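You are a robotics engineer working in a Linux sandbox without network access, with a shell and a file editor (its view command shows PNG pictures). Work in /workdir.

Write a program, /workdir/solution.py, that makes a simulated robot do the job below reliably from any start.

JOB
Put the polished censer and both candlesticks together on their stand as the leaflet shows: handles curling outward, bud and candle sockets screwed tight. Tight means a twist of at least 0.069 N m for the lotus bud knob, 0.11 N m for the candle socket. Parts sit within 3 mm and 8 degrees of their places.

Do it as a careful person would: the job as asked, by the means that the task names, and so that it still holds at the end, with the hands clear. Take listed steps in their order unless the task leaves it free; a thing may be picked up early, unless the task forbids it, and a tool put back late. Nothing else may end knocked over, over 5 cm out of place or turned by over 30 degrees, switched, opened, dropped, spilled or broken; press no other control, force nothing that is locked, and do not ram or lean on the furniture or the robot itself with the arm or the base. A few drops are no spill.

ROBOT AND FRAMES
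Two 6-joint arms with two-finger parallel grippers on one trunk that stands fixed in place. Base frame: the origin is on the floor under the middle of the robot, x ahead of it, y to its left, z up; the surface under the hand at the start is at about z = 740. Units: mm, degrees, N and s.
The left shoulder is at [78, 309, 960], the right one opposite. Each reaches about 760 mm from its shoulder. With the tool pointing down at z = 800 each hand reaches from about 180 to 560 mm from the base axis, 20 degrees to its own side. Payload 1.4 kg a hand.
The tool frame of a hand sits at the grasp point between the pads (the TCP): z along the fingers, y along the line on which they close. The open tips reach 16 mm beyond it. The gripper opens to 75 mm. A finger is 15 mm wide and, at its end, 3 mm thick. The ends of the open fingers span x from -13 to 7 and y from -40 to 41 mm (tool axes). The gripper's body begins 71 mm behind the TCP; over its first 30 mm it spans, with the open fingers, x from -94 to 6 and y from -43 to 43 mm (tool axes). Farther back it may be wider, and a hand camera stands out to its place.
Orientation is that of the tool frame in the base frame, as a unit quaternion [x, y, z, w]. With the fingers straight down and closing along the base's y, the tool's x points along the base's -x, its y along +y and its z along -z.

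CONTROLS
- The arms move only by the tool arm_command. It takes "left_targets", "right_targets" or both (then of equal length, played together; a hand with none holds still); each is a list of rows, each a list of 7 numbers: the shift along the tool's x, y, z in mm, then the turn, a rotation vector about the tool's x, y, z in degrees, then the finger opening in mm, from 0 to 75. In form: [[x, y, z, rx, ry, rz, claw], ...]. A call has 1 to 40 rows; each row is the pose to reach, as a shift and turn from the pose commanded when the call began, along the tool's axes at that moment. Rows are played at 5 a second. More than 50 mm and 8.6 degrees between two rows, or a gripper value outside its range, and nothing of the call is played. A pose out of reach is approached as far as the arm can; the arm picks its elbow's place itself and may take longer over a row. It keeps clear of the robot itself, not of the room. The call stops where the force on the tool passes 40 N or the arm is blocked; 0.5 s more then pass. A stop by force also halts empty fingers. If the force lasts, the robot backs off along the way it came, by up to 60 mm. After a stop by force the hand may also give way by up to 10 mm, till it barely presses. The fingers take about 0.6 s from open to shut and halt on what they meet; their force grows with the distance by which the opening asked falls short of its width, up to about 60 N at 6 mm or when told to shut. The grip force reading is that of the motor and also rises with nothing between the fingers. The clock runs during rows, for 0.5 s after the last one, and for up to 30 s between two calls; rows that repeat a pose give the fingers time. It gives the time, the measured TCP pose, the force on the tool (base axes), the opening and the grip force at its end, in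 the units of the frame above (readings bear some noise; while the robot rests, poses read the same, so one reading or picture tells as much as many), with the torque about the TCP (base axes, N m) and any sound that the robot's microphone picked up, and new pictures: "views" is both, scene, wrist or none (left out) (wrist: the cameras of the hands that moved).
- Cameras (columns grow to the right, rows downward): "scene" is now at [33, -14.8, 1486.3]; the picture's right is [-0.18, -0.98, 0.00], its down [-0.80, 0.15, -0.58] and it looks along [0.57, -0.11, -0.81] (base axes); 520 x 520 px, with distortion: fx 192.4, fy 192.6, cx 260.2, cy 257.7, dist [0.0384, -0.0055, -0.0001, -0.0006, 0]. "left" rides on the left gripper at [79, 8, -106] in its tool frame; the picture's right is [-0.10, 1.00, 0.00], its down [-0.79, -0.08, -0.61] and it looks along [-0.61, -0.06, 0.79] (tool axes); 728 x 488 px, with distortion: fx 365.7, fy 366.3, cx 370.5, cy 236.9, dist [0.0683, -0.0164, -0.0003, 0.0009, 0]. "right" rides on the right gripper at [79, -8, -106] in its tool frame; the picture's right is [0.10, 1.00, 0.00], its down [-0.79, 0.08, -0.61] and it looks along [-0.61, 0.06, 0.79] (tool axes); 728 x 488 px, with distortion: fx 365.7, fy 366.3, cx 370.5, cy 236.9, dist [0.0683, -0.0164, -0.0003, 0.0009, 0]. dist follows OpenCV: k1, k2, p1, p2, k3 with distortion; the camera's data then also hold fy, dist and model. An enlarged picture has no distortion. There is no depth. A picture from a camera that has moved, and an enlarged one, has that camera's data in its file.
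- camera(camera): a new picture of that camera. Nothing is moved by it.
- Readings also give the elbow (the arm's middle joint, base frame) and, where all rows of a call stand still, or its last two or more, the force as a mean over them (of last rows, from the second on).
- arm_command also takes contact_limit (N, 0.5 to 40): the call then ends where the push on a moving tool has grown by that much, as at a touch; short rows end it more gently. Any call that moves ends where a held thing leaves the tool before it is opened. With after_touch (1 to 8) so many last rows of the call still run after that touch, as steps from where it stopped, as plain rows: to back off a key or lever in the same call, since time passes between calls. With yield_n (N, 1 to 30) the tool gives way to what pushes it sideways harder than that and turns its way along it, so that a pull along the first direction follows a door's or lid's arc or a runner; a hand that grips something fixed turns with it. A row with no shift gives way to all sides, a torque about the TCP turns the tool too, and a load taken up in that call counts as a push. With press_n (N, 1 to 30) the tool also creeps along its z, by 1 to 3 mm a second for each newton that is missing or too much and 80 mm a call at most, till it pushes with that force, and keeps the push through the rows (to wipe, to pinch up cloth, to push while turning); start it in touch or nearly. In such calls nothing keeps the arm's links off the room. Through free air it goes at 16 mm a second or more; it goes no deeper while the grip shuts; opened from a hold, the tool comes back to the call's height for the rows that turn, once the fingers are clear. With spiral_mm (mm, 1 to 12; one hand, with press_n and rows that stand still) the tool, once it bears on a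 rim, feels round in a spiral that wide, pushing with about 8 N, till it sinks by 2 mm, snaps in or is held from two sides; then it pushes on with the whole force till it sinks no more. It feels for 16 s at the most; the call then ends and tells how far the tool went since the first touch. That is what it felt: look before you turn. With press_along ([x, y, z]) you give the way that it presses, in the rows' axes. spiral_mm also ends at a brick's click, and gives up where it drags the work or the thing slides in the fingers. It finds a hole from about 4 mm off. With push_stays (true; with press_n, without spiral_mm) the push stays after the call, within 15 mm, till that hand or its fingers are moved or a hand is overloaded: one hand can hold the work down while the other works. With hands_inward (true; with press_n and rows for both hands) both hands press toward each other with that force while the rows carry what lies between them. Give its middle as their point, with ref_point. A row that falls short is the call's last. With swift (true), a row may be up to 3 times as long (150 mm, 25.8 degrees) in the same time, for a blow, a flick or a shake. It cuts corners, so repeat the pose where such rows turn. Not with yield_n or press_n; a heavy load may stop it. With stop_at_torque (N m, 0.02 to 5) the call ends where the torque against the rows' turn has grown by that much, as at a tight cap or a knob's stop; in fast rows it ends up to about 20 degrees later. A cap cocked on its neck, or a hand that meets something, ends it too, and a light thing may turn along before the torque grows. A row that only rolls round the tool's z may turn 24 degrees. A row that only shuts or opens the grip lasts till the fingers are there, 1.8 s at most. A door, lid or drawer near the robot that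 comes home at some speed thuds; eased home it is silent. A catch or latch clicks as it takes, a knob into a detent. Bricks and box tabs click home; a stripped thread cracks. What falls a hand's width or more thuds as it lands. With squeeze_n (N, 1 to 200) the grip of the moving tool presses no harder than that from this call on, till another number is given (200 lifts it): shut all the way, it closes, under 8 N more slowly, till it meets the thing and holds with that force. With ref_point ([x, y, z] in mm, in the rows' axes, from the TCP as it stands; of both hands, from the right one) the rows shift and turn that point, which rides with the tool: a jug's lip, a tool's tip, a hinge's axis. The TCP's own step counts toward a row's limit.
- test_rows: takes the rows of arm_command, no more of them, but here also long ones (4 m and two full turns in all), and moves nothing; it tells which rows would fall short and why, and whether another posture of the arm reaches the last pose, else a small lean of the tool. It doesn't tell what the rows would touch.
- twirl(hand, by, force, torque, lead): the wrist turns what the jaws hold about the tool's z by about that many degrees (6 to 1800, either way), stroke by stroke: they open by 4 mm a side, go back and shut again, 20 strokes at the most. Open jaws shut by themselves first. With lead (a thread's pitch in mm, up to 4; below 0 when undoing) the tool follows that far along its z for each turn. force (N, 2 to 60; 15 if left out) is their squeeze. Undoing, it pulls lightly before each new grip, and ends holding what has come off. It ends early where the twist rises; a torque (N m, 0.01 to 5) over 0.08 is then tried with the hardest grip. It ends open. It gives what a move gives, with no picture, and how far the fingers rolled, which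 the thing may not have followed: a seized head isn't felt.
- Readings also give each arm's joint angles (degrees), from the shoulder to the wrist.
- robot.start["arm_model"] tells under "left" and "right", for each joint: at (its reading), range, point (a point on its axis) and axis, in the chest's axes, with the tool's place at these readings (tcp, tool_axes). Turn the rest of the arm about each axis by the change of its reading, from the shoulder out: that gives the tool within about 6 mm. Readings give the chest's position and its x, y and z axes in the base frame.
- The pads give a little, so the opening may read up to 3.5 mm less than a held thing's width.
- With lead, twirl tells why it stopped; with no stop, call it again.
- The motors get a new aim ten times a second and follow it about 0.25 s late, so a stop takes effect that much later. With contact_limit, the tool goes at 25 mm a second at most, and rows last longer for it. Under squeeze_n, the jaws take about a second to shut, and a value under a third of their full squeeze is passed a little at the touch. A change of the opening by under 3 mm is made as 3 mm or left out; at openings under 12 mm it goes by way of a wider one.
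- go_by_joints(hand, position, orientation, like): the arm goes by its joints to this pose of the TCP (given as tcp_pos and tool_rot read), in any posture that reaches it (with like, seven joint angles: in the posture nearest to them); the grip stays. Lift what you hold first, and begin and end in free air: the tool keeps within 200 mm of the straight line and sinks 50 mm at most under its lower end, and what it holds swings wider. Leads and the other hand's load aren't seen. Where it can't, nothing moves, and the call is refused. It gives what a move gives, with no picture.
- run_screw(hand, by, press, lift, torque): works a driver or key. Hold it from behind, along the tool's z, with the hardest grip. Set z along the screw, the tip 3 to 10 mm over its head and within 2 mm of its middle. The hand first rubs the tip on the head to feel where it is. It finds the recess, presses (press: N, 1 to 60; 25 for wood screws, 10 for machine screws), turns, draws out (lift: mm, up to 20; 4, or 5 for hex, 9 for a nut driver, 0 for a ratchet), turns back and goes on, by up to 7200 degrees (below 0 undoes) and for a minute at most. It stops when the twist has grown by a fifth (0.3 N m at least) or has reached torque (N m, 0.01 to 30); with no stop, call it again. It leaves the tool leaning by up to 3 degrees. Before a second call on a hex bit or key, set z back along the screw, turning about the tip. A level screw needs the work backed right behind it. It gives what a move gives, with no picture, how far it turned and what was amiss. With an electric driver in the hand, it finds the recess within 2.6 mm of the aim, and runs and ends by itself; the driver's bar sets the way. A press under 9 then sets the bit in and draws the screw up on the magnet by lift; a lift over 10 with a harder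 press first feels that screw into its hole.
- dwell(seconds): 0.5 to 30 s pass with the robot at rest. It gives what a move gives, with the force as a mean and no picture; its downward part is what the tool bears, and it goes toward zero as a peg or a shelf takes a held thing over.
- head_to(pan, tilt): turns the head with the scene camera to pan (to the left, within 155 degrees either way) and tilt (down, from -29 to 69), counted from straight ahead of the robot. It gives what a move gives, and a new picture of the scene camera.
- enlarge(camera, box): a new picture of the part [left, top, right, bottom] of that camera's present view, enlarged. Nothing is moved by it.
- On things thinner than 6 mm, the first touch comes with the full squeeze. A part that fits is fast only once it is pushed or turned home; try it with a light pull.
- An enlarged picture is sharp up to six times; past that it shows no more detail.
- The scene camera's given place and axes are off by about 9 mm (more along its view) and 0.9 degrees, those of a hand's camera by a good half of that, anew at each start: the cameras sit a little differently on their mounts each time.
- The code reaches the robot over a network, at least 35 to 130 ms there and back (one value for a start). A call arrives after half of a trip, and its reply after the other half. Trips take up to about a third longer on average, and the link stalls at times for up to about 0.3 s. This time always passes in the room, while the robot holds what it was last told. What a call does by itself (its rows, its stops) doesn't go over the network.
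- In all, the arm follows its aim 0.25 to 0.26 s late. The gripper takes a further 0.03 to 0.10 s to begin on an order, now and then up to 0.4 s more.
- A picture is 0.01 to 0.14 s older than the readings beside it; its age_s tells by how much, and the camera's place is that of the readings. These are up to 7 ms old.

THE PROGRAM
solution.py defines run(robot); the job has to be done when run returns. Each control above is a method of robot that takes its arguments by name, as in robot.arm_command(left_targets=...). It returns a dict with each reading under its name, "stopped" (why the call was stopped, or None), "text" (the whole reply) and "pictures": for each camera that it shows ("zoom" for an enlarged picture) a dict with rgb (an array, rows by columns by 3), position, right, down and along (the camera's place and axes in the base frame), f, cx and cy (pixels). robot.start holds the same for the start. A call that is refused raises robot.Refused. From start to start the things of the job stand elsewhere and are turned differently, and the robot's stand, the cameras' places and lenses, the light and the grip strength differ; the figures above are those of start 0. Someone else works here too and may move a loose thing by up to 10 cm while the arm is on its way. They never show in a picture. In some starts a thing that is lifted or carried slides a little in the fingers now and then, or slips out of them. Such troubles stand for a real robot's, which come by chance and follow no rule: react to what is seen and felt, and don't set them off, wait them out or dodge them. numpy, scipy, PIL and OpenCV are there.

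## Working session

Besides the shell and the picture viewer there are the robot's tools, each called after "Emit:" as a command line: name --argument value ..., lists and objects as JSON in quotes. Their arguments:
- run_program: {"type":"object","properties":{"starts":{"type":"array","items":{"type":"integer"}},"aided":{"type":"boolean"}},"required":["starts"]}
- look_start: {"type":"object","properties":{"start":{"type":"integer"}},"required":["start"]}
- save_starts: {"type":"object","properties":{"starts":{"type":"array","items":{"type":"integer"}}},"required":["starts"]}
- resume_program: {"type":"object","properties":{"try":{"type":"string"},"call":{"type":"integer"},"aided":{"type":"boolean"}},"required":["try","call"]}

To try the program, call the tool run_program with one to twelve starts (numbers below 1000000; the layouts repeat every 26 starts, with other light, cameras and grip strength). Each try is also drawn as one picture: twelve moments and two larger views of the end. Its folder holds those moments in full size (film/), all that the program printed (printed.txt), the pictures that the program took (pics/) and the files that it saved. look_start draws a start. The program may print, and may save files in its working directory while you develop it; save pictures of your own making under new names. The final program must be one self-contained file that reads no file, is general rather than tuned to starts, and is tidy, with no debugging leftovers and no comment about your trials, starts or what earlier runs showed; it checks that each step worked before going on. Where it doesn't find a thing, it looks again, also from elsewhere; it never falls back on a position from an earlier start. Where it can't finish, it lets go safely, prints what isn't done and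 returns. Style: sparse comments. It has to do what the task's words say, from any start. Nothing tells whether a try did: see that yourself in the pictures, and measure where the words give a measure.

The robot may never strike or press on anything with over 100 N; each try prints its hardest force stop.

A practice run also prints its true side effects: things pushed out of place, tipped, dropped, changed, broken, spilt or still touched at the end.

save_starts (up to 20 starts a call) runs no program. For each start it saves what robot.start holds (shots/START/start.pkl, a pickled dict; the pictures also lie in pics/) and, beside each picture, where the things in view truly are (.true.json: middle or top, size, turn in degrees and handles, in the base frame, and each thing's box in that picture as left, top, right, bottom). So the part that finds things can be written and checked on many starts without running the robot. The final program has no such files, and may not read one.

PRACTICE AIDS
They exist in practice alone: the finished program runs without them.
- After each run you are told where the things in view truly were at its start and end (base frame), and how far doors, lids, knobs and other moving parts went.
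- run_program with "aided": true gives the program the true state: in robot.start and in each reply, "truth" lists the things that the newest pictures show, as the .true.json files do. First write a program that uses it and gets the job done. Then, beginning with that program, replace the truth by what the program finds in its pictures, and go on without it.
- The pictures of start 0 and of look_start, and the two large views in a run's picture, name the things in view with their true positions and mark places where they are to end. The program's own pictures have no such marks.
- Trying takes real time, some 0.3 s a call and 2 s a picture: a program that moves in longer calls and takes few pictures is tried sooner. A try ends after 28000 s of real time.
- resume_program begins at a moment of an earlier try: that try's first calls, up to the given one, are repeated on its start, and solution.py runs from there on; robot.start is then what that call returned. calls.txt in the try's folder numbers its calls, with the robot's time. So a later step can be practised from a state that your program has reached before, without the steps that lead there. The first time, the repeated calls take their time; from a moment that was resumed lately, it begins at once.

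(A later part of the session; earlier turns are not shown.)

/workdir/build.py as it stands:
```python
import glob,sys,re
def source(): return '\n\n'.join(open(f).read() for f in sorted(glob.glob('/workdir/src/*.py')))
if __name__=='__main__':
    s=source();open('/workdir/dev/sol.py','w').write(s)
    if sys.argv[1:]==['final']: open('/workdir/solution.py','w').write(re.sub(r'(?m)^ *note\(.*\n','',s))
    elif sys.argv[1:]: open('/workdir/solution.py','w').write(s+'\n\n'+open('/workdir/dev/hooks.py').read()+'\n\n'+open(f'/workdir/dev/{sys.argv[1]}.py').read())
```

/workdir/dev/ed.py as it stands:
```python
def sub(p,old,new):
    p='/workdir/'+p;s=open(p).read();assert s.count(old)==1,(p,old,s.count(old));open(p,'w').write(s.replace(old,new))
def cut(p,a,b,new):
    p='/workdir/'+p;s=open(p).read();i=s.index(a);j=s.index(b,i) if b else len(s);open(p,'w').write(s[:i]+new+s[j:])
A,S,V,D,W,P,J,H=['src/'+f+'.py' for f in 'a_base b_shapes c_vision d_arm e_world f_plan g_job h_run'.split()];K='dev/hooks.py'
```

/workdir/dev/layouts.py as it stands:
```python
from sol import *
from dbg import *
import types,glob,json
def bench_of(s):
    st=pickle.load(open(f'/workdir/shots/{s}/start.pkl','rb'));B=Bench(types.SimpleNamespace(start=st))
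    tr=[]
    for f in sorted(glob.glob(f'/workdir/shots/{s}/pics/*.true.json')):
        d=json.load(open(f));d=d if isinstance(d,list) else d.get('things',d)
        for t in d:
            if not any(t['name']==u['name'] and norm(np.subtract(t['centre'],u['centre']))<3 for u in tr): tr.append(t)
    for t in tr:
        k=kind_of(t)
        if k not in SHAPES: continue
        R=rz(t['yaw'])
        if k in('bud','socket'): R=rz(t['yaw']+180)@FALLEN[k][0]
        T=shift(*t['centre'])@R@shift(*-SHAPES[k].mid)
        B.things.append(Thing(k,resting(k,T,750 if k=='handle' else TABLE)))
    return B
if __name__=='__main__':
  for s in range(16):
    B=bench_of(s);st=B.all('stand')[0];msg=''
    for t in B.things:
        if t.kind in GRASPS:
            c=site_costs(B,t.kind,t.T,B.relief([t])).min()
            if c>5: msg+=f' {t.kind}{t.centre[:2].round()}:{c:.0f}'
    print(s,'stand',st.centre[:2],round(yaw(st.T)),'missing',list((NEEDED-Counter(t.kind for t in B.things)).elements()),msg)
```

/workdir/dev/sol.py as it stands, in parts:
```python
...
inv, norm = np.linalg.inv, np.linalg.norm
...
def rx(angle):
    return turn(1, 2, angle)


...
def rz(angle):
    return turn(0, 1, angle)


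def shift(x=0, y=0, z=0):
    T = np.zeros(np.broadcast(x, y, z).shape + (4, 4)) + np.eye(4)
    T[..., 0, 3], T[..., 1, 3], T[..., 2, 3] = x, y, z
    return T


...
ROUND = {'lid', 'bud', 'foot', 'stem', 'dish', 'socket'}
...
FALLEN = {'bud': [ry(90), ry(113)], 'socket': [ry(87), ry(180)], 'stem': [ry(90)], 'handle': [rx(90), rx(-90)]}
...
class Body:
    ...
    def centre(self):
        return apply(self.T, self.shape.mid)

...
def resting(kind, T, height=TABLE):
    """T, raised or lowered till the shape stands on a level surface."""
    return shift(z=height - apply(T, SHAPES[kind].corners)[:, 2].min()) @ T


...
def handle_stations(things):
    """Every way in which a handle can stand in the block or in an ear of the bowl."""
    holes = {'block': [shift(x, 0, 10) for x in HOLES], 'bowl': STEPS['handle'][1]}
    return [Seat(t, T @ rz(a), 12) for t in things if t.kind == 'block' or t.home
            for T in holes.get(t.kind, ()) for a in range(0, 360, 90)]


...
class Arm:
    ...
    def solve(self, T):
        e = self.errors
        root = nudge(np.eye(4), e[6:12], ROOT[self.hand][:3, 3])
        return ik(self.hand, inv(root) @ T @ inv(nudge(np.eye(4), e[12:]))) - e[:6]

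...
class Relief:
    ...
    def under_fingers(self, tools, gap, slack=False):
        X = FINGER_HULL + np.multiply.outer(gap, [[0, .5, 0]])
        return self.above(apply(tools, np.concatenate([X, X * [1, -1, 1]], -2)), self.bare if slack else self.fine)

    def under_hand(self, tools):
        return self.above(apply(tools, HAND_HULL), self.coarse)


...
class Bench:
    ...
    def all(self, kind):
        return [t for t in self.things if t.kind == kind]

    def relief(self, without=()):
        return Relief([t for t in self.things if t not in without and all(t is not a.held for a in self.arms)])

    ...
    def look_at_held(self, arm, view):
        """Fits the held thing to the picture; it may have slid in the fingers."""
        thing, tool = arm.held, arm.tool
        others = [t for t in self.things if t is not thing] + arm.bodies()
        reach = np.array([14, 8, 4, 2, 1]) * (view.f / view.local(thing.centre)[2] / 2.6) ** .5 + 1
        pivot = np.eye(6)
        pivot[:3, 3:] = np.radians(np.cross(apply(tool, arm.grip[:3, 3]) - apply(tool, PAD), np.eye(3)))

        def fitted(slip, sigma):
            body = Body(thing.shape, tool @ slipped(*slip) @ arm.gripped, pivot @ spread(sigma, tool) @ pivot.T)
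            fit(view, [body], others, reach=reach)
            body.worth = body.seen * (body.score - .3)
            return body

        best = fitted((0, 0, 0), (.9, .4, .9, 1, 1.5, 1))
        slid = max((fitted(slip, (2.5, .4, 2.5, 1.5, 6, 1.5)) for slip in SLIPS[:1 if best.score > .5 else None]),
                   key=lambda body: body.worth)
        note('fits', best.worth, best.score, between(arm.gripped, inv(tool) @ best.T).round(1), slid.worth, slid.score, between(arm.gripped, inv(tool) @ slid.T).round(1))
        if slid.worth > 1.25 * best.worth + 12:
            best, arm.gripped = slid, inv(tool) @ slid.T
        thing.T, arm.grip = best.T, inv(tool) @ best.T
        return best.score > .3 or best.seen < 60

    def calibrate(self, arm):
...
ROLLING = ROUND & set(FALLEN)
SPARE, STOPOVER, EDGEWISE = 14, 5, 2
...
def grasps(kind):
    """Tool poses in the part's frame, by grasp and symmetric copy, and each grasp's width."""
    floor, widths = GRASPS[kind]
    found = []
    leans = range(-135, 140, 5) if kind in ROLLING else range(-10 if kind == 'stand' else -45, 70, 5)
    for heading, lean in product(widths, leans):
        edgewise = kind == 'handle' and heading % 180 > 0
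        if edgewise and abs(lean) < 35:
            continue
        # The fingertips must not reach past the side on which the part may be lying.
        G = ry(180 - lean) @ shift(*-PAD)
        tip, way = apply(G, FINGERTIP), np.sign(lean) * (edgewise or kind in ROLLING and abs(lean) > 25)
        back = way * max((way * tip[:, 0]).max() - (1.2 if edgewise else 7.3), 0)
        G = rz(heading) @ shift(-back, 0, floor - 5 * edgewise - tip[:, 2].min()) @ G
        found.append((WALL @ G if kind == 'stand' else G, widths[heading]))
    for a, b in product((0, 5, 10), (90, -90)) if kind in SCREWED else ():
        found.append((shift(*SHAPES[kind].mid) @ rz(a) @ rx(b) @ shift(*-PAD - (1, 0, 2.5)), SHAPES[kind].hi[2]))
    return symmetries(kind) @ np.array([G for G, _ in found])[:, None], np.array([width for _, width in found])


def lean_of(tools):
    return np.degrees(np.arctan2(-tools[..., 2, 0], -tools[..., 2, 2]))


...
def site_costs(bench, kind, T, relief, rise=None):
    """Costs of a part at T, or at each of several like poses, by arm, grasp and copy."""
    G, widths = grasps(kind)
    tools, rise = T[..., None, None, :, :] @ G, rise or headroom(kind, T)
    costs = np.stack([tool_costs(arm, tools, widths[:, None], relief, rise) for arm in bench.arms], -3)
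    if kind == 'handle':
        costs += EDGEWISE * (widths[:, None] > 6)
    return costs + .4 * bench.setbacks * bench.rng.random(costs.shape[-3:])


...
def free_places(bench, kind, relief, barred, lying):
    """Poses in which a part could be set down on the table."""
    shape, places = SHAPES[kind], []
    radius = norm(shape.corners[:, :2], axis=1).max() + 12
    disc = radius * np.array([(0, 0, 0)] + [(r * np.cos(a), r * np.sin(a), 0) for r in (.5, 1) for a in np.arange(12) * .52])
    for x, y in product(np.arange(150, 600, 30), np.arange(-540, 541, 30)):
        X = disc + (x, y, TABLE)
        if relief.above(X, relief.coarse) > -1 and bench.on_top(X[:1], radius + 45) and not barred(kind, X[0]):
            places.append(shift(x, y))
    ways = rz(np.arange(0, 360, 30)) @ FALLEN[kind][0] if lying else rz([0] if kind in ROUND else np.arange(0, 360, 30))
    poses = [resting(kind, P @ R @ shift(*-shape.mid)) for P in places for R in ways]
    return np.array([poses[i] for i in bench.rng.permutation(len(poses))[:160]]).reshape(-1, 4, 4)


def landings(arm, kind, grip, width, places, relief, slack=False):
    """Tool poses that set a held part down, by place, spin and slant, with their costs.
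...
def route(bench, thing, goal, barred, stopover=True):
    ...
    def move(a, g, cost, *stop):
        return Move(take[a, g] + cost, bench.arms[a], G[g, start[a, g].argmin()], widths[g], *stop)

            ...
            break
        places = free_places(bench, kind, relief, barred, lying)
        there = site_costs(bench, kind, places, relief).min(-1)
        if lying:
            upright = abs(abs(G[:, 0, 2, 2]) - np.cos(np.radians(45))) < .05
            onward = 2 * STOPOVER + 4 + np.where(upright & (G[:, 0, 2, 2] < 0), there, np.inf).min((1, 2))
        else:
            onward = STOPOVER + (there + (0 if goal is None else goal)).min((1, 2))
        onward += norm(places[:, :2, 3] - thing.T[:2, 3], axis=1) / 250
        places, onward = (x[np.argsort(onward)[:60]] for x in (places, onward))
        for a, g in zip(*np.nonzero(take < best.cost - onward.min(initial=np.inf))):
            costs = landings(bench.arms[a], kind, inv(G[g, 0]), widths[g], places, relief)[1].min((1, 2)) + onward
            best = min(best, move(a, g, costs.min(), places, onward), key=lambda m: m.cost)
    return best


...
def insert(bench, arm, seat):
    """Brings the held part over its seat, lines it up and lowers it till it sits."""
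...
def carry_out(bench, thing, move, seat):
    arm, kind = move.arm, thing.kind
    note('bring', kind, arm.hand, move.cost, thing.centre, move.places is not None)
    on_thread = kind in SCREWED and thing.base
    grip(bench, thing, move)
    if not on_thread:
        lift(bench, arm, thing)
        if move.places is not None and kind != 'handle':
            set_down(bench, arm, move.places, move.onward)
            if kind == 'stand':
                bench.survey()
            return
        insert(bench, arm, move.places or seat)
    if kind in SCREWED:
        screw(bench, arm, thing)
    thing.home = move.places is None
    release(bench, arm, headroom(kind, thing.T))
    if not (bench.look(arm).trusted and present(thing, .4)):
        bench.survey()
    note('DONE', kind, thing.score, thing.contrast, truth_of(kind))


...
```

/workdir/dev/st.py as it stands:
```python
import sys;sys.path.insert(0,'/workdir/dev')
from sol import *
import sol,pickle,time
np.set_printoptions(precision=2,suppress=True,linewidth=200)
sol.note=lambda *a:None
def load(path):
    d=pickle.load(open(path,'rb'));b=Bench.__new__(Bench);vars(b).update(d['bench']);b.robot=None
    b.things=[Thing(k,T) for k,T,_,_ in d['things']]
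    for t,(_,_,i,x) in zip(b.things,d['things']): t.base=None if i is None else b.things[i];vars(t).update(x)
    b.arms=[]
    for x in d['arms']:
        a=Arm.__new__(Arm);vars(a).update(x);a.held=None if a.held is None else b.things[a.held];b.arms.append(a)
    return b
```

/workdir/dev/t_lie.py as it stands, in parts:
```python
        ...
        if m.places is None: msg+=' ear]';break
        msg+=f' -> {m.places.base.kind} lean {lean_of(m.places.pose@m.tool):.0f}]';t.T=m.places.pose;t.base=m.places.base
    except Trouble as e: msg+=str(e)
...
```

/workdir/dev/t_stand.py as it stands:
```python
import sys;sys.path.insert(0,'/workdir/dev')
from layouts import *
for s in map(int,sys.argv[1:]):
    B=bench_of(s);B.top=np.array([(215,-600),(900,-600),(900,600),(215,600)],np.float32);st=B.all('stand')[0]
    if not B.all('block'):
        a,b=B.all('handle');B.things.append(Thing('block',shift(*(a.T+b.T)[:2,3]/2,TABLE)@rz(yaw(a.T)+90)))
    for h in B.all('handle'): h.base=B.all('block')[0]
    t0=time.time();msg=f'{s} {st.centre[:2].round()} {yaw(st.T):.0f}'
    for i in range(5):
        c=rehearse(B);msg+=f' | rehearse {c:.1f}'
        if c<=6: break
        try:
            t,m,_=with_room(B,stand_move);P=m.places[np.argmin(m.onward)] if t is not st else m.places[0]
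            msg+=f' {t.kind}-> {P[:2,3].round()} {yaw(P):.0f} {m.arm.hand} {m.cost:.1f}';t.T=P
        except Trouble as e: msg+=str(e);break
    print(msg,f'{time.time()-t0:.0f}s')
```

```bash
cd /workdir/dev; (OPENBLAS_NUM_THREADS=1 python t_stand.py 0 1 2 3 4 5 8 2>&1 | cut -c1-260) & (OPENBLAS_NUM_THREADS=1 python t_stand.py 7 9 10 11 12 13 14 15 2>&1 | cut -c1-260); wait
```

```text
7 [458. -95.] -135 | rehearse inf stand-> [500. -80.] 24 left 63.0 | rehearse inf stand-> [500. -80.] 24 left 62.8 | rehearse inf stand-> [500. -80.] 24 left 62.8 | rehearse inf stand-> [500. -80.] 24 left 62.8 | rehearse inf stand-> [500. -80.] 24 left 62.8 8
9 [406.  67.] -80 | rehearse 0.3 1s
10 [412. -43.] -88 | rehearse 0.2 1s
11 [424.  -4.] -90 | rehearse 1.8 1s
12 [526.   2.] 179 | rehearse inf stand-> [400.  20.] 48 left 7.4 | rehearse 0.3 17s
13 [527. -19.] 68 | rehearse inf plinth-> [360. 330.] 180 left 6.6 | rehearse inf socket-> [330. 120.] -0 left 11.7 | rehearse inf stand-> [420.  40.] 36 left 9.7 | rehearse 0.6 57s
14 [435.   0.] -90 | rehearse 0.3 1s
15 [468.  29.] -51 | rehearse 1.4 1s
0 [634. -49.] -97 | rehearse inf lid-> [420. -60.] -0 left 5.6 | rehearse inf dish-> [450.  60.] -0 left 5.7 | rehearse inf bud-> [ 308. -133.] 120 right 17.1 | rehearse inf stand-> [340. 100.] 72 left 14.4 | rehearse 0.2 89s
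1 [442.  82.] -89 | rehearse 0.2 0s
2 [455.  53.] -92 | rehearse inf foot-> [300. 150.] -0 left 5.3 | rehearse inf bud-> [ 330. -150.] -0 right 15.1 | rehearse inf stand-> [420.  60.] 72 left 5.5 | rehearse 0.2 69s
3 [ 561. -100.] 74 | rehearse inf lid-> [ 330. -270.] -0 right 5.9 | rehearse inf stand-> [420.   0.] 24 right 11.3 | rehearse 1.0 31s
4 [409. -18.] -85 | rehearse 0.2 1s
5 [ 611. -115.] 85 | rehearse inf lid-> [420. -30.] -0 right 5.2 | rehearse inf foot-> [330. 330.] -0 left 5.9 | rehearse inf stand-> [340.  60.] 72 right 12.1 | rehearse 0.1 60s
8 [426.   5.] -90 | rehearse 0.3 1s
```

```bash
cd /workdir/dev; cat > t_lie2.py <<'E'
from st import *
B=load('/workdir/runs/034_start9/state_bud.pkl')
h=B.all('handle')[0];h.base=None;B.things.remove(B.all('handle')[1]);G,w=grasps('handle');relief=B.relief([h])
seats=[s for s in handle_stations(B.things) if s.base.kind=='block']
there=site_costs(B,'handle',np.array([s.pose for s in seats]),relief)[...,0].min(0)
for a in (0,90,180):
  h.T=resting('handle',shift(350,300)@rz(a)@rx(90));st=site_costs(B,'handle',h.T,relief)[...,0];print(a)
  for g in np.flatnonzero(w>6):
    T=h.T@G[g,0]
    if T[2,2]<0: print(' ',round(lean_of(G[g,0])),round(lean_of(T)),st[:,g],there[:,g],f'fing {relief.under_fingers(T,14):.1f} hand {relief.under_hand(T):.0f}',B.arms[0].solve(T).round())
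E
OPENBLAS_NUM_THREADS=1 python t_lie2.py
```

```text
0
  -45 45 [inf inf] [6.87  inf] fing 2.1 hand -77 [ -24.   39.  114.   46.  -42. -123.]
  -40 50 [inf inf] [6.14  inf] fing 2.1 hand -94 [ -26.   43.  110.   51.  -46. -128.]
  -35 55 [inf inf] [5.47  inf] fing 2.1 hand -108 [ -28.   47.  106.   57.  -49. -133.]
  35 -55 [inf inf] [2.59  inf] fing -60.2 hand -114 [-35.  63.  94.  58. -44.  40.]
  40 -50 [inf inf] [2.88  inf] fing -51.0 hand -94 [-34.  58.  98.  52. -41.  44.]
  45 -45 [inf inf] [3.22  inf] fing -41.6 hand -76 [-33.  54. 102.  48. -38.  48.]
  50 -40 [inf inf] [4.51  inf] fing -31.8 hand -65 [-32.  50. 106.  43. -35.  51.]
  55 -35 [inf inf] [6.85  inf] fing -22.2 hand -53 [-31.  46. 109.  39. -31.  54.]
  60 -30 [inf inf] [inf inf] fing -12.6 hand -42 [-29.  43. 113.  36. -27.  58.]
  65 -25 [inf inf] [inf inf] fing -4.7 hand -18 [-27.  40. 116.  33. -24.  61.]
90
  -45 45 [inf inf] [6.87  inf] fing 2.1 hand -8 [ -2.  62.  72.  88.  -1. 179.]
  -40 50 [inf inf] [6.14  inf] fing 2.1 hand -20 [ -2.  67.  63.  96.  -1. 179.]
  -35 55 [inf inf] [5.47  inf] fing 2.1 hand -32 [ -2.  74.  54. 104.  -1. 179.]
  35 -55 [inf inf] [2.59  inf] fing -34.7 hand -43 [-2. nan nan nan -1. -1.]
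  40 -50 [inf inf] [2.88  inf] fing -47.5 hand -33 [-2. nan nan nan -1. -1.]
  45 -45 [inf inf] [3.22  inf] fing -38.1 hand -22 [ -2.  91.  25. 105.  -1.  -1.]
  50 -40 [inf inf] [4.51  inf] fing -28.4 hand -11 [-2. 80. 44. 92. -1. -1.]
  55 -35 [inf inf] [6.85  inf] fing -18.8 hand -1 [-2. 73. 56. 83. -1. -2.]
  60 -30 [inf inf] [inf inf] fing -9.2 hand 10 [-2. 66. 65. 74. -1. -2.]
  65 -25 [inf inf] [inf inf] fing 0.3 hand 20 [-2. 60. 74. 67. -1. -2.]
180
  -45 45 [inf inf] [6.87  inf] fing -3.1 hand -48 [ 20.  37. 117.  42.  40. 117.]
  -40 50 [inf inf] [6.14  inf] fing -4.0 hand -53 [ 22.  41. 114.  47.  43. 123.]
  -35 55 [inf inf] [5.47  inf] fing -4.9 hand -59 [ 24.  45. 110.  53.  46. 128.]
  35 -55 [inf inf] [2.59  inf] fing -89.8 hand -76 [ 31.  61.  98.  54.  42. -44.]
  40 -50 [inf inf] [2.88  inf] fing -80.6 hand -70 [ 30.  57. 102.  49.  38. -48.]
  45 -45 [inf inf] [3.22  inf] fing -71.1 hand -64 [ 29.  53. 106.  44.  35. -52.]
  50 -40 [inf inf] [4.51  inf] fing -61.6 hand -57 [ 28.  49. 109.  40.  32. -55.]
  55 -35 [inf inf] [6.85  inf] fing -52.0 hand -51 [ 26.  45. 112.  36.  28. -59.]
  60 -30 [inf inf] [inf inf] fing -42.4 hand -45 [ 25.  42. 115.  33.  24. -62.]
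  65 -25 [inf inf] [inf inf] fing -32.8 hand -43 [ 23.  39. 118.  30.  20. -65.]
```

```bash
cd /workdir && cat > /tmp/e4.py <<'E'
import sys;sys.path.insert(0,'/workdir/dev')
from ed import *
cut(P,"    leans = range(-135","        # The fingertips must",'''    for heading, lean in product(widths, range(-135, 140, 5)):
        edgewise = kind == 'handle' and heading % 180 > 0
        if not (abs(lean) > 30 if edgewise else kind in ROLLING or (-10 if kind == 'stand' else -35) <= lean < 70):
            continue
''')
cut(P,"    ways = rz(np.arange(0, 360, 30)) @ FALLEN","    poses = [resting",'''    sides = FALLEN[kind][:1 if kind in ROUND else 2] if lying else [np.eye(4)]
    ways = [rz(a) @ side for side in sides for a in range(0, 360 if lying or kind not in ROUND else 1, 30)]
''')
cut(P,"        return best\n    for lying in (False, True)","        onward += norm(places",'''        if goal is not None:
            goal = np.minimum(goal, (there + onward[:, None, None]).min(0, initial=np.inf))
    for lying in [False] * (kind != 'handle') + [True] * (kind in FALLEN):
        if lying and (best.cost < 2 * STOPOVER + 5 or kind == 'handle' and thing.base):
            break
        places = free_places(bench, kind, relief, barred, lying)
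        there = site_costs(bench, kind, places, relief).min(-1)
        if lying and kind in ROLLING:
            raising = abs(G[:, 0, 2, 2] + np.cos(np.radians(45))) < .05
            onward = 2 * STOPOVER + 4 + np.where(raising, there, np.inf).min((1, 2))
        else:
            onward = STOPOVER + (there + (0 if goal is None else goal)).min((1, 2))
''')
sub(P,"    if kind == 'handle':\n        seats = [s for s in handle_stations","    if kind == 'handle' and goal is not None:\n        seats = [s for s in handle_stations")
sub(P,'''        if goal is not None:
            goal = np.minimum(goal, (there + onward[:, None, None]).min(0, initial=np.inf))
''','''        goal = np.minimum(goal, (there + onward[:, None, None]).min(0, initial=np.inf))
''')
sub(J,"if move.places is not None and kind != 'handle':","if isinstance(move.places, np.ndarray):")
sub('dev/t_lie.py',"        msg+=f' -> {m.places.base.kind}","""        if isinstance(m.places,np.ndarray):
            c=landings(m.arm,'handle',inv(m.tool),m.width,m.places,B.relief([t]))[1].min((1,2))+m.onward;t.T=m.places[c.argmin()];msg+=f' -> table {t.centre[:2].round()}]';continue
        msg+=f' -> {m.places.base.kind}""")
E
python /tmp/e4.py; python build.py x1; cd dev; OPENBLAS_NUM_THREADS=1 python t_lie.py | cut -c1-230
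```

```text
500 220 0: [left c28.4 w14 lean -25 -> bowl lean 65][left c11.6 w14 lean 35 -> block lean 35][left c0.9 w6 lean 10 ear] 0.7s
500 220 60: [left c38.1 w14 lean 10 -> table [390. 510.]][left c29.7 w14 lean -25 -> bowl lean 65][left c11.6 w14 lean 35 -> block lean 35][left c0.9 w6 lean 10 ear] 1.1s
500 220 120: [left c32.8 w14 lean 10 -> table [300. 510.]][left c23.6 w14 lean -35 -> block lean 55][left c6.7 w6 lean 10 -> block lean 10][left c1.0 w6 lean 10 ear] 1.1s
500 220 180: [left c31.6 w14 lean 10 -> table [390. 540.]][left c22.6 w14 lean 45 -> block lean -45][left c6.7 w6 lean 10 -> block lean 10][left c1.0 w6 lean 10 ear] 1.1s
500 220 240: [left c29.9 w14 lean 10 -> table [480. 210.]][left c22.7 w14 lean 45 -> block lean -45][left c6.7 w6 lean 10 -> block lean 10][left c1.0 w6 lean 10 ear] 1.0s
500 220 300: [left c31.3 w14 lean 5 -> table [330. 510.]][left c22.6 w14 lean 45 -> block lean -45][left c6.7 w6 lean 10 -> block lean 10][left c1.0 w6 lean 10 ear] 1.0s
300 300 0: [left c32.5 w14 lean 5 -> table [480. 480.]][left c23.3 w14 lean 45 -> block lean -45][left c6.7 w6 lean 10 -> block lean 10][left c1.0 w6 lean 10 ear] 1.0s
300 300 60: [left c31.7 w14 lean 10 -> table [360. 510.]][left c23.5 w14 lean -35 -> block lean 55][left c6.7 w6 lean 10 -> block lean 10][left c1.0 w6 lean 10 ear] 1.0s
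300 300 120: [left c32.3 w14 lean 10 -> table [330. 540.]][left c23.7 w14 lean -35 -> block lean 55][left c6.7 w6 lean 10 -> block lean 10][left c1.0 w6 lean 10 ear] 1.0s
300 300 180: [left c32.7 w14 lean -15 -> table [330. 300.]][left c23.2 w14 lean 45 -> block lean -45][left c6.7 w6 lean 10 -> block lean 10][left c1.0 w6 lean 10 ear] 1.0s
300 300 240: [left c32.2 w14 lean 5 -> table [510. 480.]][left c22.7 w14 lean 45 -> block lean -45][left c6.7 w6 lean 10 -> block lean 10][left c1.0 w6 lean 10 ear] 0.9s
300 300 300: [left c30.9 w14 lean 5 -> table [330. 540.]][left c22.6 w14 lean 45 -> block lean -45][left c6.7 w6 lean 10 -> block lean 10][left c1.0 w6 lean 10 ear] 0.9s
300 -250 0: [right c31.1 w14 lean 5 -> table [ 300. -180.]][left c22.8 w14 lean 45 -> block lean -45][left c6.7 w6 lean 10 -> block lean 10][left c1.0 w6 lean 10 ear] 0.9s
300 -250 60: [right c27.5 w14 lean 30 -> table [510. -30.]][left c23.4 w14 lean 45 -> block lean -45][left c6.7 w6 lean 10 -> block lean 10][left c1.0 w6 lean 10 ear] 1.2s
300 -250 120: no handle is within reach 0.7s
300 -250 180: [left c33.1 w14 lean 30 -> table [480. 210.]][left c22.7 w14 lean 45 -> block lean -45][left c6.7 w6 lean 10 -> block lean 10][left c1.0 w6 lean 10 ear] 0.9s
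300 -250 240: [right c32.0 w14 lean 5 -> table [ 450. -150.]][left c23.9 w14 lean 45 -> block lean -45][left c6.7 w6 lean 10 -> block lean 10][left c1.0 w6 lean 10 ear] 0.8s
300 -250 300: [right c31.3 w14 lean 5 -> table [ 360. -150.]][left c23.5 w14 lean 45 -> block lean -45][left c6.7 w6 lean 10 -> block lean 10][left c1.0 w6 lean 10 ear] 0.9s
```

```bash
cd /workdir; ls; wc -l src/*; cat build.py
```

```text
build.py
dev
mont.py
pics
runs
shots
solution.py
src
start0
v
   97 src/a_base.py
  210 src/b_shapes.py
  326 src/c_vision.py
  220 src/d_arm.py
  324 src/e_world.py
  283 src/f_plan.py
  219 src/g_job.py
   81 src/h_run.py
 1760 total
import glob,sys,re
def source(): return '\n\n'.join(open(f).read() for f in sorted(glob.glob('/workdir/src/*.py')))
if __name__=='__main__':
    s=source();open('/workdir/dev/sol.py','w').write(s)
    if sys.argv[1:]==['final']: open('/workdir/solution.py','w').write(re.sub(r'(?m)^ *note\(.*\n','',s))
    elif sys.argv[1:]: open('/workdir/solution.py','w').write(s+'\n\n'+open('/workdir/dev/hooks.py').read()+'\n\n'+open(f'/workdir/dev/{sys.argv[1]}.py').read())
```

```bash
cd /workdir; cat src/a_base.py src/b_shapes.py
```

```text
"""Assembles the brass censer set on its stand in the leaflet's order.

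The scene camera maps the table; outlines of the known parts are fitted to the hand cameras' pictures,
which calibrates the arms and guides each part to its seat. Units: mm, degrees.
"""
from collections import Counter, namedtuple
from contextlib import suppress
from copy import copy
from functools import cache
from itertools import product

import cv2
import numpy as np
from scipy.linalg import block_diag
from scipy.optimize import linear_sum_assignment
from scipy.spatial import cKDTree
from scipy.spatial.transform import Rotation

TABLE = 740.0
SIDE = {'left': 1, 'right': -1}
inv, norm = np.linalg.inv, np.linalg.norm


class Trouble(Exception):
    """A step did not work out as planned."""


# ---------------------------------------------------------------- poses

def turn(i, j, angle):
    a = np.radians(angle)
    T = np.zeros(np.shape(a) + (4, 4)) + np.eye(4)
    T[..., i, i] = T[..., j, j] = np.cos(a)
    T[..., j, i], T[..., i, j] = np.sin(a), -np.sin(a)
    return T


def rx(angle):
    return turn(1, 2, angle)


def ry(angle):
    return turn(2, 0, angle)


def rz(angle):
    return turn(0, 1, angle)


def shift(x=0, y=0, z=0):
    T = np.zeros(np.broadcast(x, y, z).shape + (4, 4)) + np.eye(4)
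    T[..., 0, 3], T[..., 1, 3], T[..., 2, 3] = x, y, z
    return T


def pose(position, rotation):
    T = shift(*position)
    T[:3, :3] = rotation.as_matrix()
    return T


def apply(T, X):
    return X @ np.swapaxes(T[..., :3, :3], -1, -2) + (T[..., None, :3, 3] if T.ndim > 2 else T[:3, 3])


def nudge(T, d, about=None):
    """T shifted by d[:3] and turned by the rotation vector d[3:] about a point, its own origin by default."""
    about = T[:3, 3] if about is None else about
    return pose(about + d[:3], Rotation.from_rotvec(d[3:], degrees=True)) @ shift(*-about) @ T


def between(A, B):
    """The nudge that takes A to B."""
    R = Rotation.from_matrix(B[..., :3, :3] @ np.swapaxes(A[..., :3, :3], -1, -2))
    return np.concatenate([(B - A)[..., :3, 3], R.as_rotvec(degrees=True)], -1)


def spread(sigma, axes=np.eye(4)):
    """Covariance of a nudge whose deviations are given along the axes of a pose."""
    A = block_diag(axes[:3, :3], axes[:3, :3]) * sigma
    return A @ A.T


def unit(v):
    return v / (norm(v, axis=-1, keepdims=True) + 1e-12)


def wrap(angle, period=360):
    return (angle + period / 2) % period - period / 2


def yaw(T):
    return np.degrees(np.arctan2(-T[..., 0, 1], T[..., 1, 1]))


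def tilt(T):
    return np.degrees(np.arccos(np.clip(T[..., 2, 2], -1, 1)))
# ---------------------------------------------------------------- shapes

def lathe(profile, x=0, y=0):
    n = 48 if max(r for r, _ in profile) > 13 else 28
    a = np.arange(n) * 2 * np.pi / n
    return np.array([np.c_[x + r * np.cos(a), y + r * np.sin(a), np.full(n, z)] for r, z in profile])


def boxes(rings):
    return np.array([[[x1, y0, z], [x1, y1, z], [x0, y1, z], [x0, y0, z]] for x0, x1, y0, y1, z in rings], float)


def slab(profile, x=0):
    return boxes([(x - a, x + a, -b, b, z) for a, b, z in profile])


def plate(profile, half):
    return boxes([(x0, x1, -half, half, z) for x0, x1, z in profile])


class Shape:
    """A solid made of lofts (stacks of rings); a loft that runs downward is a hole."""

    def __init__(self, lofts, colour='brass', steel=(), step=1.2, cell=.5, crease=33):
        self.solids = [L for L in lofts if L[-1, 0, 2] > L[0, 0, 2]]
        self.colour, self.cell = colour, cell
        self.corners = np.concatenate([L.reshape(-1, 3) for L in self.solids])
        self.lo, self.hi = self.corners.min(0), self.corners.max(0)
        self.mid = (self.lo + self.hi) / 2
        self.radius = norm(self.corners - self.mid, axis=1).max()
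        self._sample_edges(lofts, steel, step, crease)
        self._fill(lofts)
        self._sample_skin()

    def _sample_edges(self, lofts, steel, step, crease):
        rows, tinted = [], []
        for i, L in enumerate(lofts):
            hole, ahead = L[-1, 0, 2] < L[0, 0, 2], np.roll(L, -1, 1)
            faces = unit(np.cross(ahead[:-1] - L[1:], ahead[1:] - L[:-1]))
            up = np.zeros_like(faces[:1]) + [0, 0, 1]
            capped = np.concatenate([up if hole else -up, faces, up])
            rings = np.stack([L, ahead, capped[:-1], capped[1:]], 2).reshape(-1, 4, 3)
            seams = np.stack([L[:-1], L[1:], faces, np.roll(faces, 1, 1)], 2).reshape(-1, 4, 3)
            rows += [rings, seams]
            tinted += [not hole and i not in steel] * (len(rings) + len(seams))
        E = np.concatenate(rows)
        length = norm(E[:, 1] - E[:, 0], axis=1)
        n = np.maximum(1, np.round(length / step)).astype(int)
        i = np.repeat(np.arange(len(E)), n)
        t = (np.arange(len(i)) - np.repeat(np.cumsum(n) - n, n) + .5) / n[i]
        self.points = E[i, 0] + (E[i, 1] - E[i, 0]) * t[:, None]
        self.tangent, self.face_a, self.face_b = unit(E[i, 1] - E[i, 0]), E[i, 2], E[i, 3]
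        self.length, self.tinted = (length / n)[i], np.array(tinted)[i]
        self.sharp = (self.face_a * self.face_b).sum(1) < np.cos(np.radians(crease))

    def _fill(self, lofts):
        self.origin = self.lo - 2 * self.cell
        grid = np.zeros(np.ceil((self.hi - self.lo) / self.cell).astype(int)[::-1] + 5, np.uint8)
        for L in lofts:
            hole = L[-1, 0, 2] < L[0, 0, 2]
            L = L[::-1] if hole else L
            z, inset = L[:, 0, 2], (-1 if hole else .8) * self.cell
            for k, layer in enumerate(grid):
                h = self.origin[2] + k * self.cell
                if z[0] + inset <= h <= z[-1] - inset:
                    u = np.interp(h, z, np.arange(len(z)))
                    j = min(int(u), len(z) - 2)
                    ring = (L[j] + (L[j + 1] - L[j]) * (u - j) - self.origin)[:, :2] / self.cell
                    cv2.fillPoly(layer, [np.round(ring * 16).astype(np.int32)], int(not hole), shift=4)
        self.grid = np.array([cv2.erode(layer, np.ones((3, 3))) for layer in grid], bool)

    def _sample_skin(self):
        padded = np.pad(self.grid, 1)
        inner = np.logical_and.reduce([np.roll(padded, s, a) for s in (-1, 1) for a in range(3)])[1:-1, 1:-1, 1:-1]
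        X = np.r_[self.points, np.argwhere(self.grid & ~inner)[:, ::-1] * self.cell + self.origin]
        self.skin, self.rough = (X[np.unique(np.floor(X / d), axis=0, return_index=True)[1]]
                                 for d in (max(3, 2 * self.cell), 9))

    def hides(self, T, X, eye):
        """Which of the points X the shape, standing at T, hides from the eye."""
        X = (X - T[:3, 3]) @ T[:3, :3]
        ray = (eye - T[:3, 3]) @ T[:3, :3] - X
        far = norm(ray, axis=1)
        ray = ray / far[:, None] + 1e-9
        a, b = (self.lo - X) / ray, (self.hi - X) / ray
        t0 = np.maximum(np.minimum(a, b).max(1), 2.4 * self.cell)
        t1 = np.minimum(np.maximum(a, b).min(1), far)
        hidden = t1 > t0
        t = t0[hidden, None] + (t1 - t0)[hidden, None] * np.linspace(0, 1, 48) ** 1.3
        at = (X[hidden, None] + ray[hidden, None] * t[..., None] - self.origin) / self.cell + .5
        at = np.clip(at.astype(np.int32), 0, np.array(self.grid.shape[::-1]) - 1)
        hidden[hidden] = self.grid[at[..., 2], at[..., 1], at[..., 0]].any(1)
        return hidden


LEGS = [(x, y) for x in (-21, 21) for y in (-14, 14)]
EAR, RECESS, HOLES = 44.2, 115, (-28, 28)
SHAPES = {
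    'stand': Shape([slab([(155, 48, 0), (155, 48, 25)]), slab([(36.6, 26.6, 25), (36.6, 26.6, 19)])]
                   + [lathe([(26.7, 25), (26.7, 19)], x) for x in (-RECESS, RECESS)], 'wood', step=2.5, cell=1),
    'block': Shape([slab([(60, 35, 0), (60, 35, 22)])] + [slab([(3.4, 3.4, 22), (3.4, 3.4, 9)], x) for x in HOLES],
                   'wood', step=2, cell=1),
    'leaflet': Shape([boxes([(-211, 211, -91, -80, 0), (-211, 211, 91, 102, 266)])], 'paper', step=6, cell=3),
    'plinth': Shape([slab([(35, 25, 0), (36, 26, 1), (36, 26, 12), (35.4, 25.4, 12.7)]),
                     slab([(33, 24, 12.7), (33, 24, 22)])] + [lathe([(5.15, 22), (5.15, 15)], *p) for p in LEGS]),
    'bowl': Shape([lathe([(14.6, 17.9), (32.7, 28.8), (36.5, 37.8), (36.5, 43.6), (33.9, 51.9), (27.4, 58.1),
                          (27, 68.8)])]
                  + [lathe([(2, 0), (3.9, 1.4), (3.9, 10.6), (7, 21.5), (7, 24)], *p) for p in LEGS]
                  + [slab([(11.5, 6.9, 36.7), (11.5, 6.9, 53.3)], x) for x in (-44.5, 44.5)]
                  + [lathe([(23.9, 68.8), (23.9, 30)])]
                  + [slab([(3.4, 3.35, 53.3), (3.4, 3.35, 40.3)], x) for x in (-EAR, EAR)]),
    'lid': Shape([lathe([(21.5, 0), (23.4, 2), (23.4, 6.5)]),
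                  lathe([(28, 6), (28, 15), (22, 22), (10, 27), (2.5, 27.7)]),
                  lathe([(2.5, 27.4), (2.5, 35.6), (1.5, 36.6)])], steel=[2]),
    'bud': Shape([lathe([(8.6, 0), (10, 3.6), (10, 14.3), (6.2, 23.2), (.8, 30.5)]),
                  lathe([(2.8, 11), (2.8, 1), (3.8, 0)])], step=.8),
    'handle': Shape([slab([(2.2, 2.2, 0), (3, 3, 1.5), (3, 3, 12)]),
                     plate([(-7.5, 7.5, 12.3), (-5.5, 5.5, 38), (-1.4, 11, 46), (3, 17.5, 54.5), (16, 17.5, 57.2)], 3),
                     plate([(17.5 - 6.3 * np.cos(a), 17.5 + 6.3 * np.cos(a), 51 + 6.3 * np.sin(a))
                            for a in np.linspace(-1.4, 1.4, 9)], 3.4)], step=.8, crease=21.5),
    'foot': Shape([lathe([(25, 0), (26, 1), (26, 15), (15, 21), (9, 28.5), (11, 33.3)]),
                   lathe([(3, 33.3), (3, 107.3), (1.8, 108.5)])], steel=[1]),
    'stem': Shape([lathe([(11.5, 0), (11.5, 4), (7, 8), (7.5, 13), (12, 21), (12, 34), (7.5, 42), (7, 47), (11.5, 51),
                          (11.5, 55)]), lathe([(4.8, 55), (3.6, 54), (3.6, 0)])]),
    'dish': Shape([lathe([(22, 0), (28, 4), (28, 13)]), lathe([(26, 13), (26, 4), (20, 3.5)]),
                   lathe([(10, 3.5), (10, 10)]), lathe([(3.6, 10), (3.6, 0)])]),
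    'socket': Shape([lathe([(9, 0), (11, 5), (11, 27), (12.5, 30)]), lathe([(8, 30), (8, 15)]),
                     lathe([(3.3, 11), (3.3, 1), (4.4, 0)])], step=.8),
}
NEEDED = Counter(stand=1, block=1, leaflet=1, plinth=1, bowl=1, lid=1, bud=1, handle=2, foot=2, stem=2, dish=2,
                 socket=2)
ROUND = {'lid', 'bud', 'foot', 'stem', 'dish', 'socket'}
SCREWED = {'bud', 'socket'}
FALLEN = {'bud': [ry(90), ry(113)], 'socket': [ry(87), ry(180)], 'stem': [ry(90)], 'handle': [rx(90), rx(-90)]}

# A finger's sections from its root to its tip: z, back x, front x, inner y, outer y.
FINGER = np.array([(-71, -94, 8, 2.5, 28), (-44, -58.9, 7.2, 2.5, 18.4), (-29.7, -42.2, 7.2, .7, 12.5),
                   (-13.1, -28.8, 6.8, 0, 6.2), (14, -9.1, 6.1, 0, 1.9), (16, -4.6, 3.8, 0, .7)])


def finger_loft(side, gap=0, grow=0):
    rings = [[(front + grow, inner - grow, z), (front + grow, outer + grow, z),
              (back - grow, (outer if z > 0 else .7 * outer) + grow, z), (back - grow, inner - grow, z)][::side]
             for z, back, front, inner, outer in FINGER]
    L = (np.array(rings) + [0, gap / 2, 0]) * [1, side, 1]
    L[-1, :, 2] += grow
    return L


FINGER_SHAPES = {side: Shape([finger_loft(side, grow=.8)], None, step=4, cell=1) for side in (1, -1)}
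PALM_SHAPE = Shape([slab([(55, 100, -110), (55, 100, -58)], -42)], None, step=20, cell=4)


class Body:
    """A shape at a pose. With a covariance, a fit may move it; it also follows its base."""

    def __init__(self, shape, T, cov=None, base=None):
        self.shape, self.T, self.cov, self.base = shape, T, cov, base
        self.score = self.seen = self.contrast = 0

    @property
    def centre(self):
        return apply(self.T, self.shape.mid)

    def chain(self):
        """The body and all that it rests on."""
        return [self] + (self.base.chain() if self.base else [])


class Thing(Body):
    def __init__(self, kind, T):
        super().__init__(SHAPES[kind], T)
        self.kind, self.home = kind, kind == 'stand'
        self.lifts, self.turned, self.twists = 0, 0, []


def resting(kind, T, height=TABLE):
    """T, raised or lowered till the shape stands on a level surface."""
    return shift(z=height - apply(T, SHAPES[kind].corners)[:, 2].min()) @ T


# The leaflet's steps: a part, what it goes on, its places there and how deep it sinks into them.
STEPS = {'plinth': ('stand', [shift(z=19)], 6), 'bowl': ('plinth', [shift(z=15)], 7), 'lid': ('bowl', [shift(z=62.8)], 6),
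         'bud': ('lid', [shift(z=27.4)], 9.2), 'handle': ('bowl', [rz(a) @ shift(EAR, 0, 41.3) for a in (0, 180)], 12),
         'foot': ('stand', [shift(x, 0, 19) for x in (-RECESS, RECESS)], 6), 'stem': ('foot', [shift(z=33.3)], 75.2),
         'dish': ('foot', [shift(z=88.3)], 20.2), 'socket': ('foot', [shift(z=98.3)], 10.2)}


class Seat(namedtuple('Seat', 'base T depth')):
    @property
    def pose(self):
        return self.base.T @ self.T


def occupant(things, seat):
    return next((t for t in things if t.base is seat.base and norm((t.T - seat.pose)[:3, 3]) < 7), None)


def open_seats(things, kind):
    """The seats that still lack their part, from right to left."""
    base_kind, places, depth = STEPS[kind]
    seats = [Seat(t, T, depth) for t in things if t.kind == base_kind and t.home for T in places]
    return sorted((s for s in seats if not getattr(occupant(things, s), 'home', False)), key=lambda s: s.pose[1, 3])


def handle_stations(things):
    """Every way in which a handle can stand in the block or in an ear of the bowl."""
    holes = {'block': [shift(x, 0, 10) for x in HOLES], 'bowl': STEPS['handle'][1]}
    return [Seat(t, T @ rz(a), 12) for t in things if t.kind == 'block' or t.home
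            for T in holes.get(t.kind, ()) for a in range(0, 360, 90)]
```

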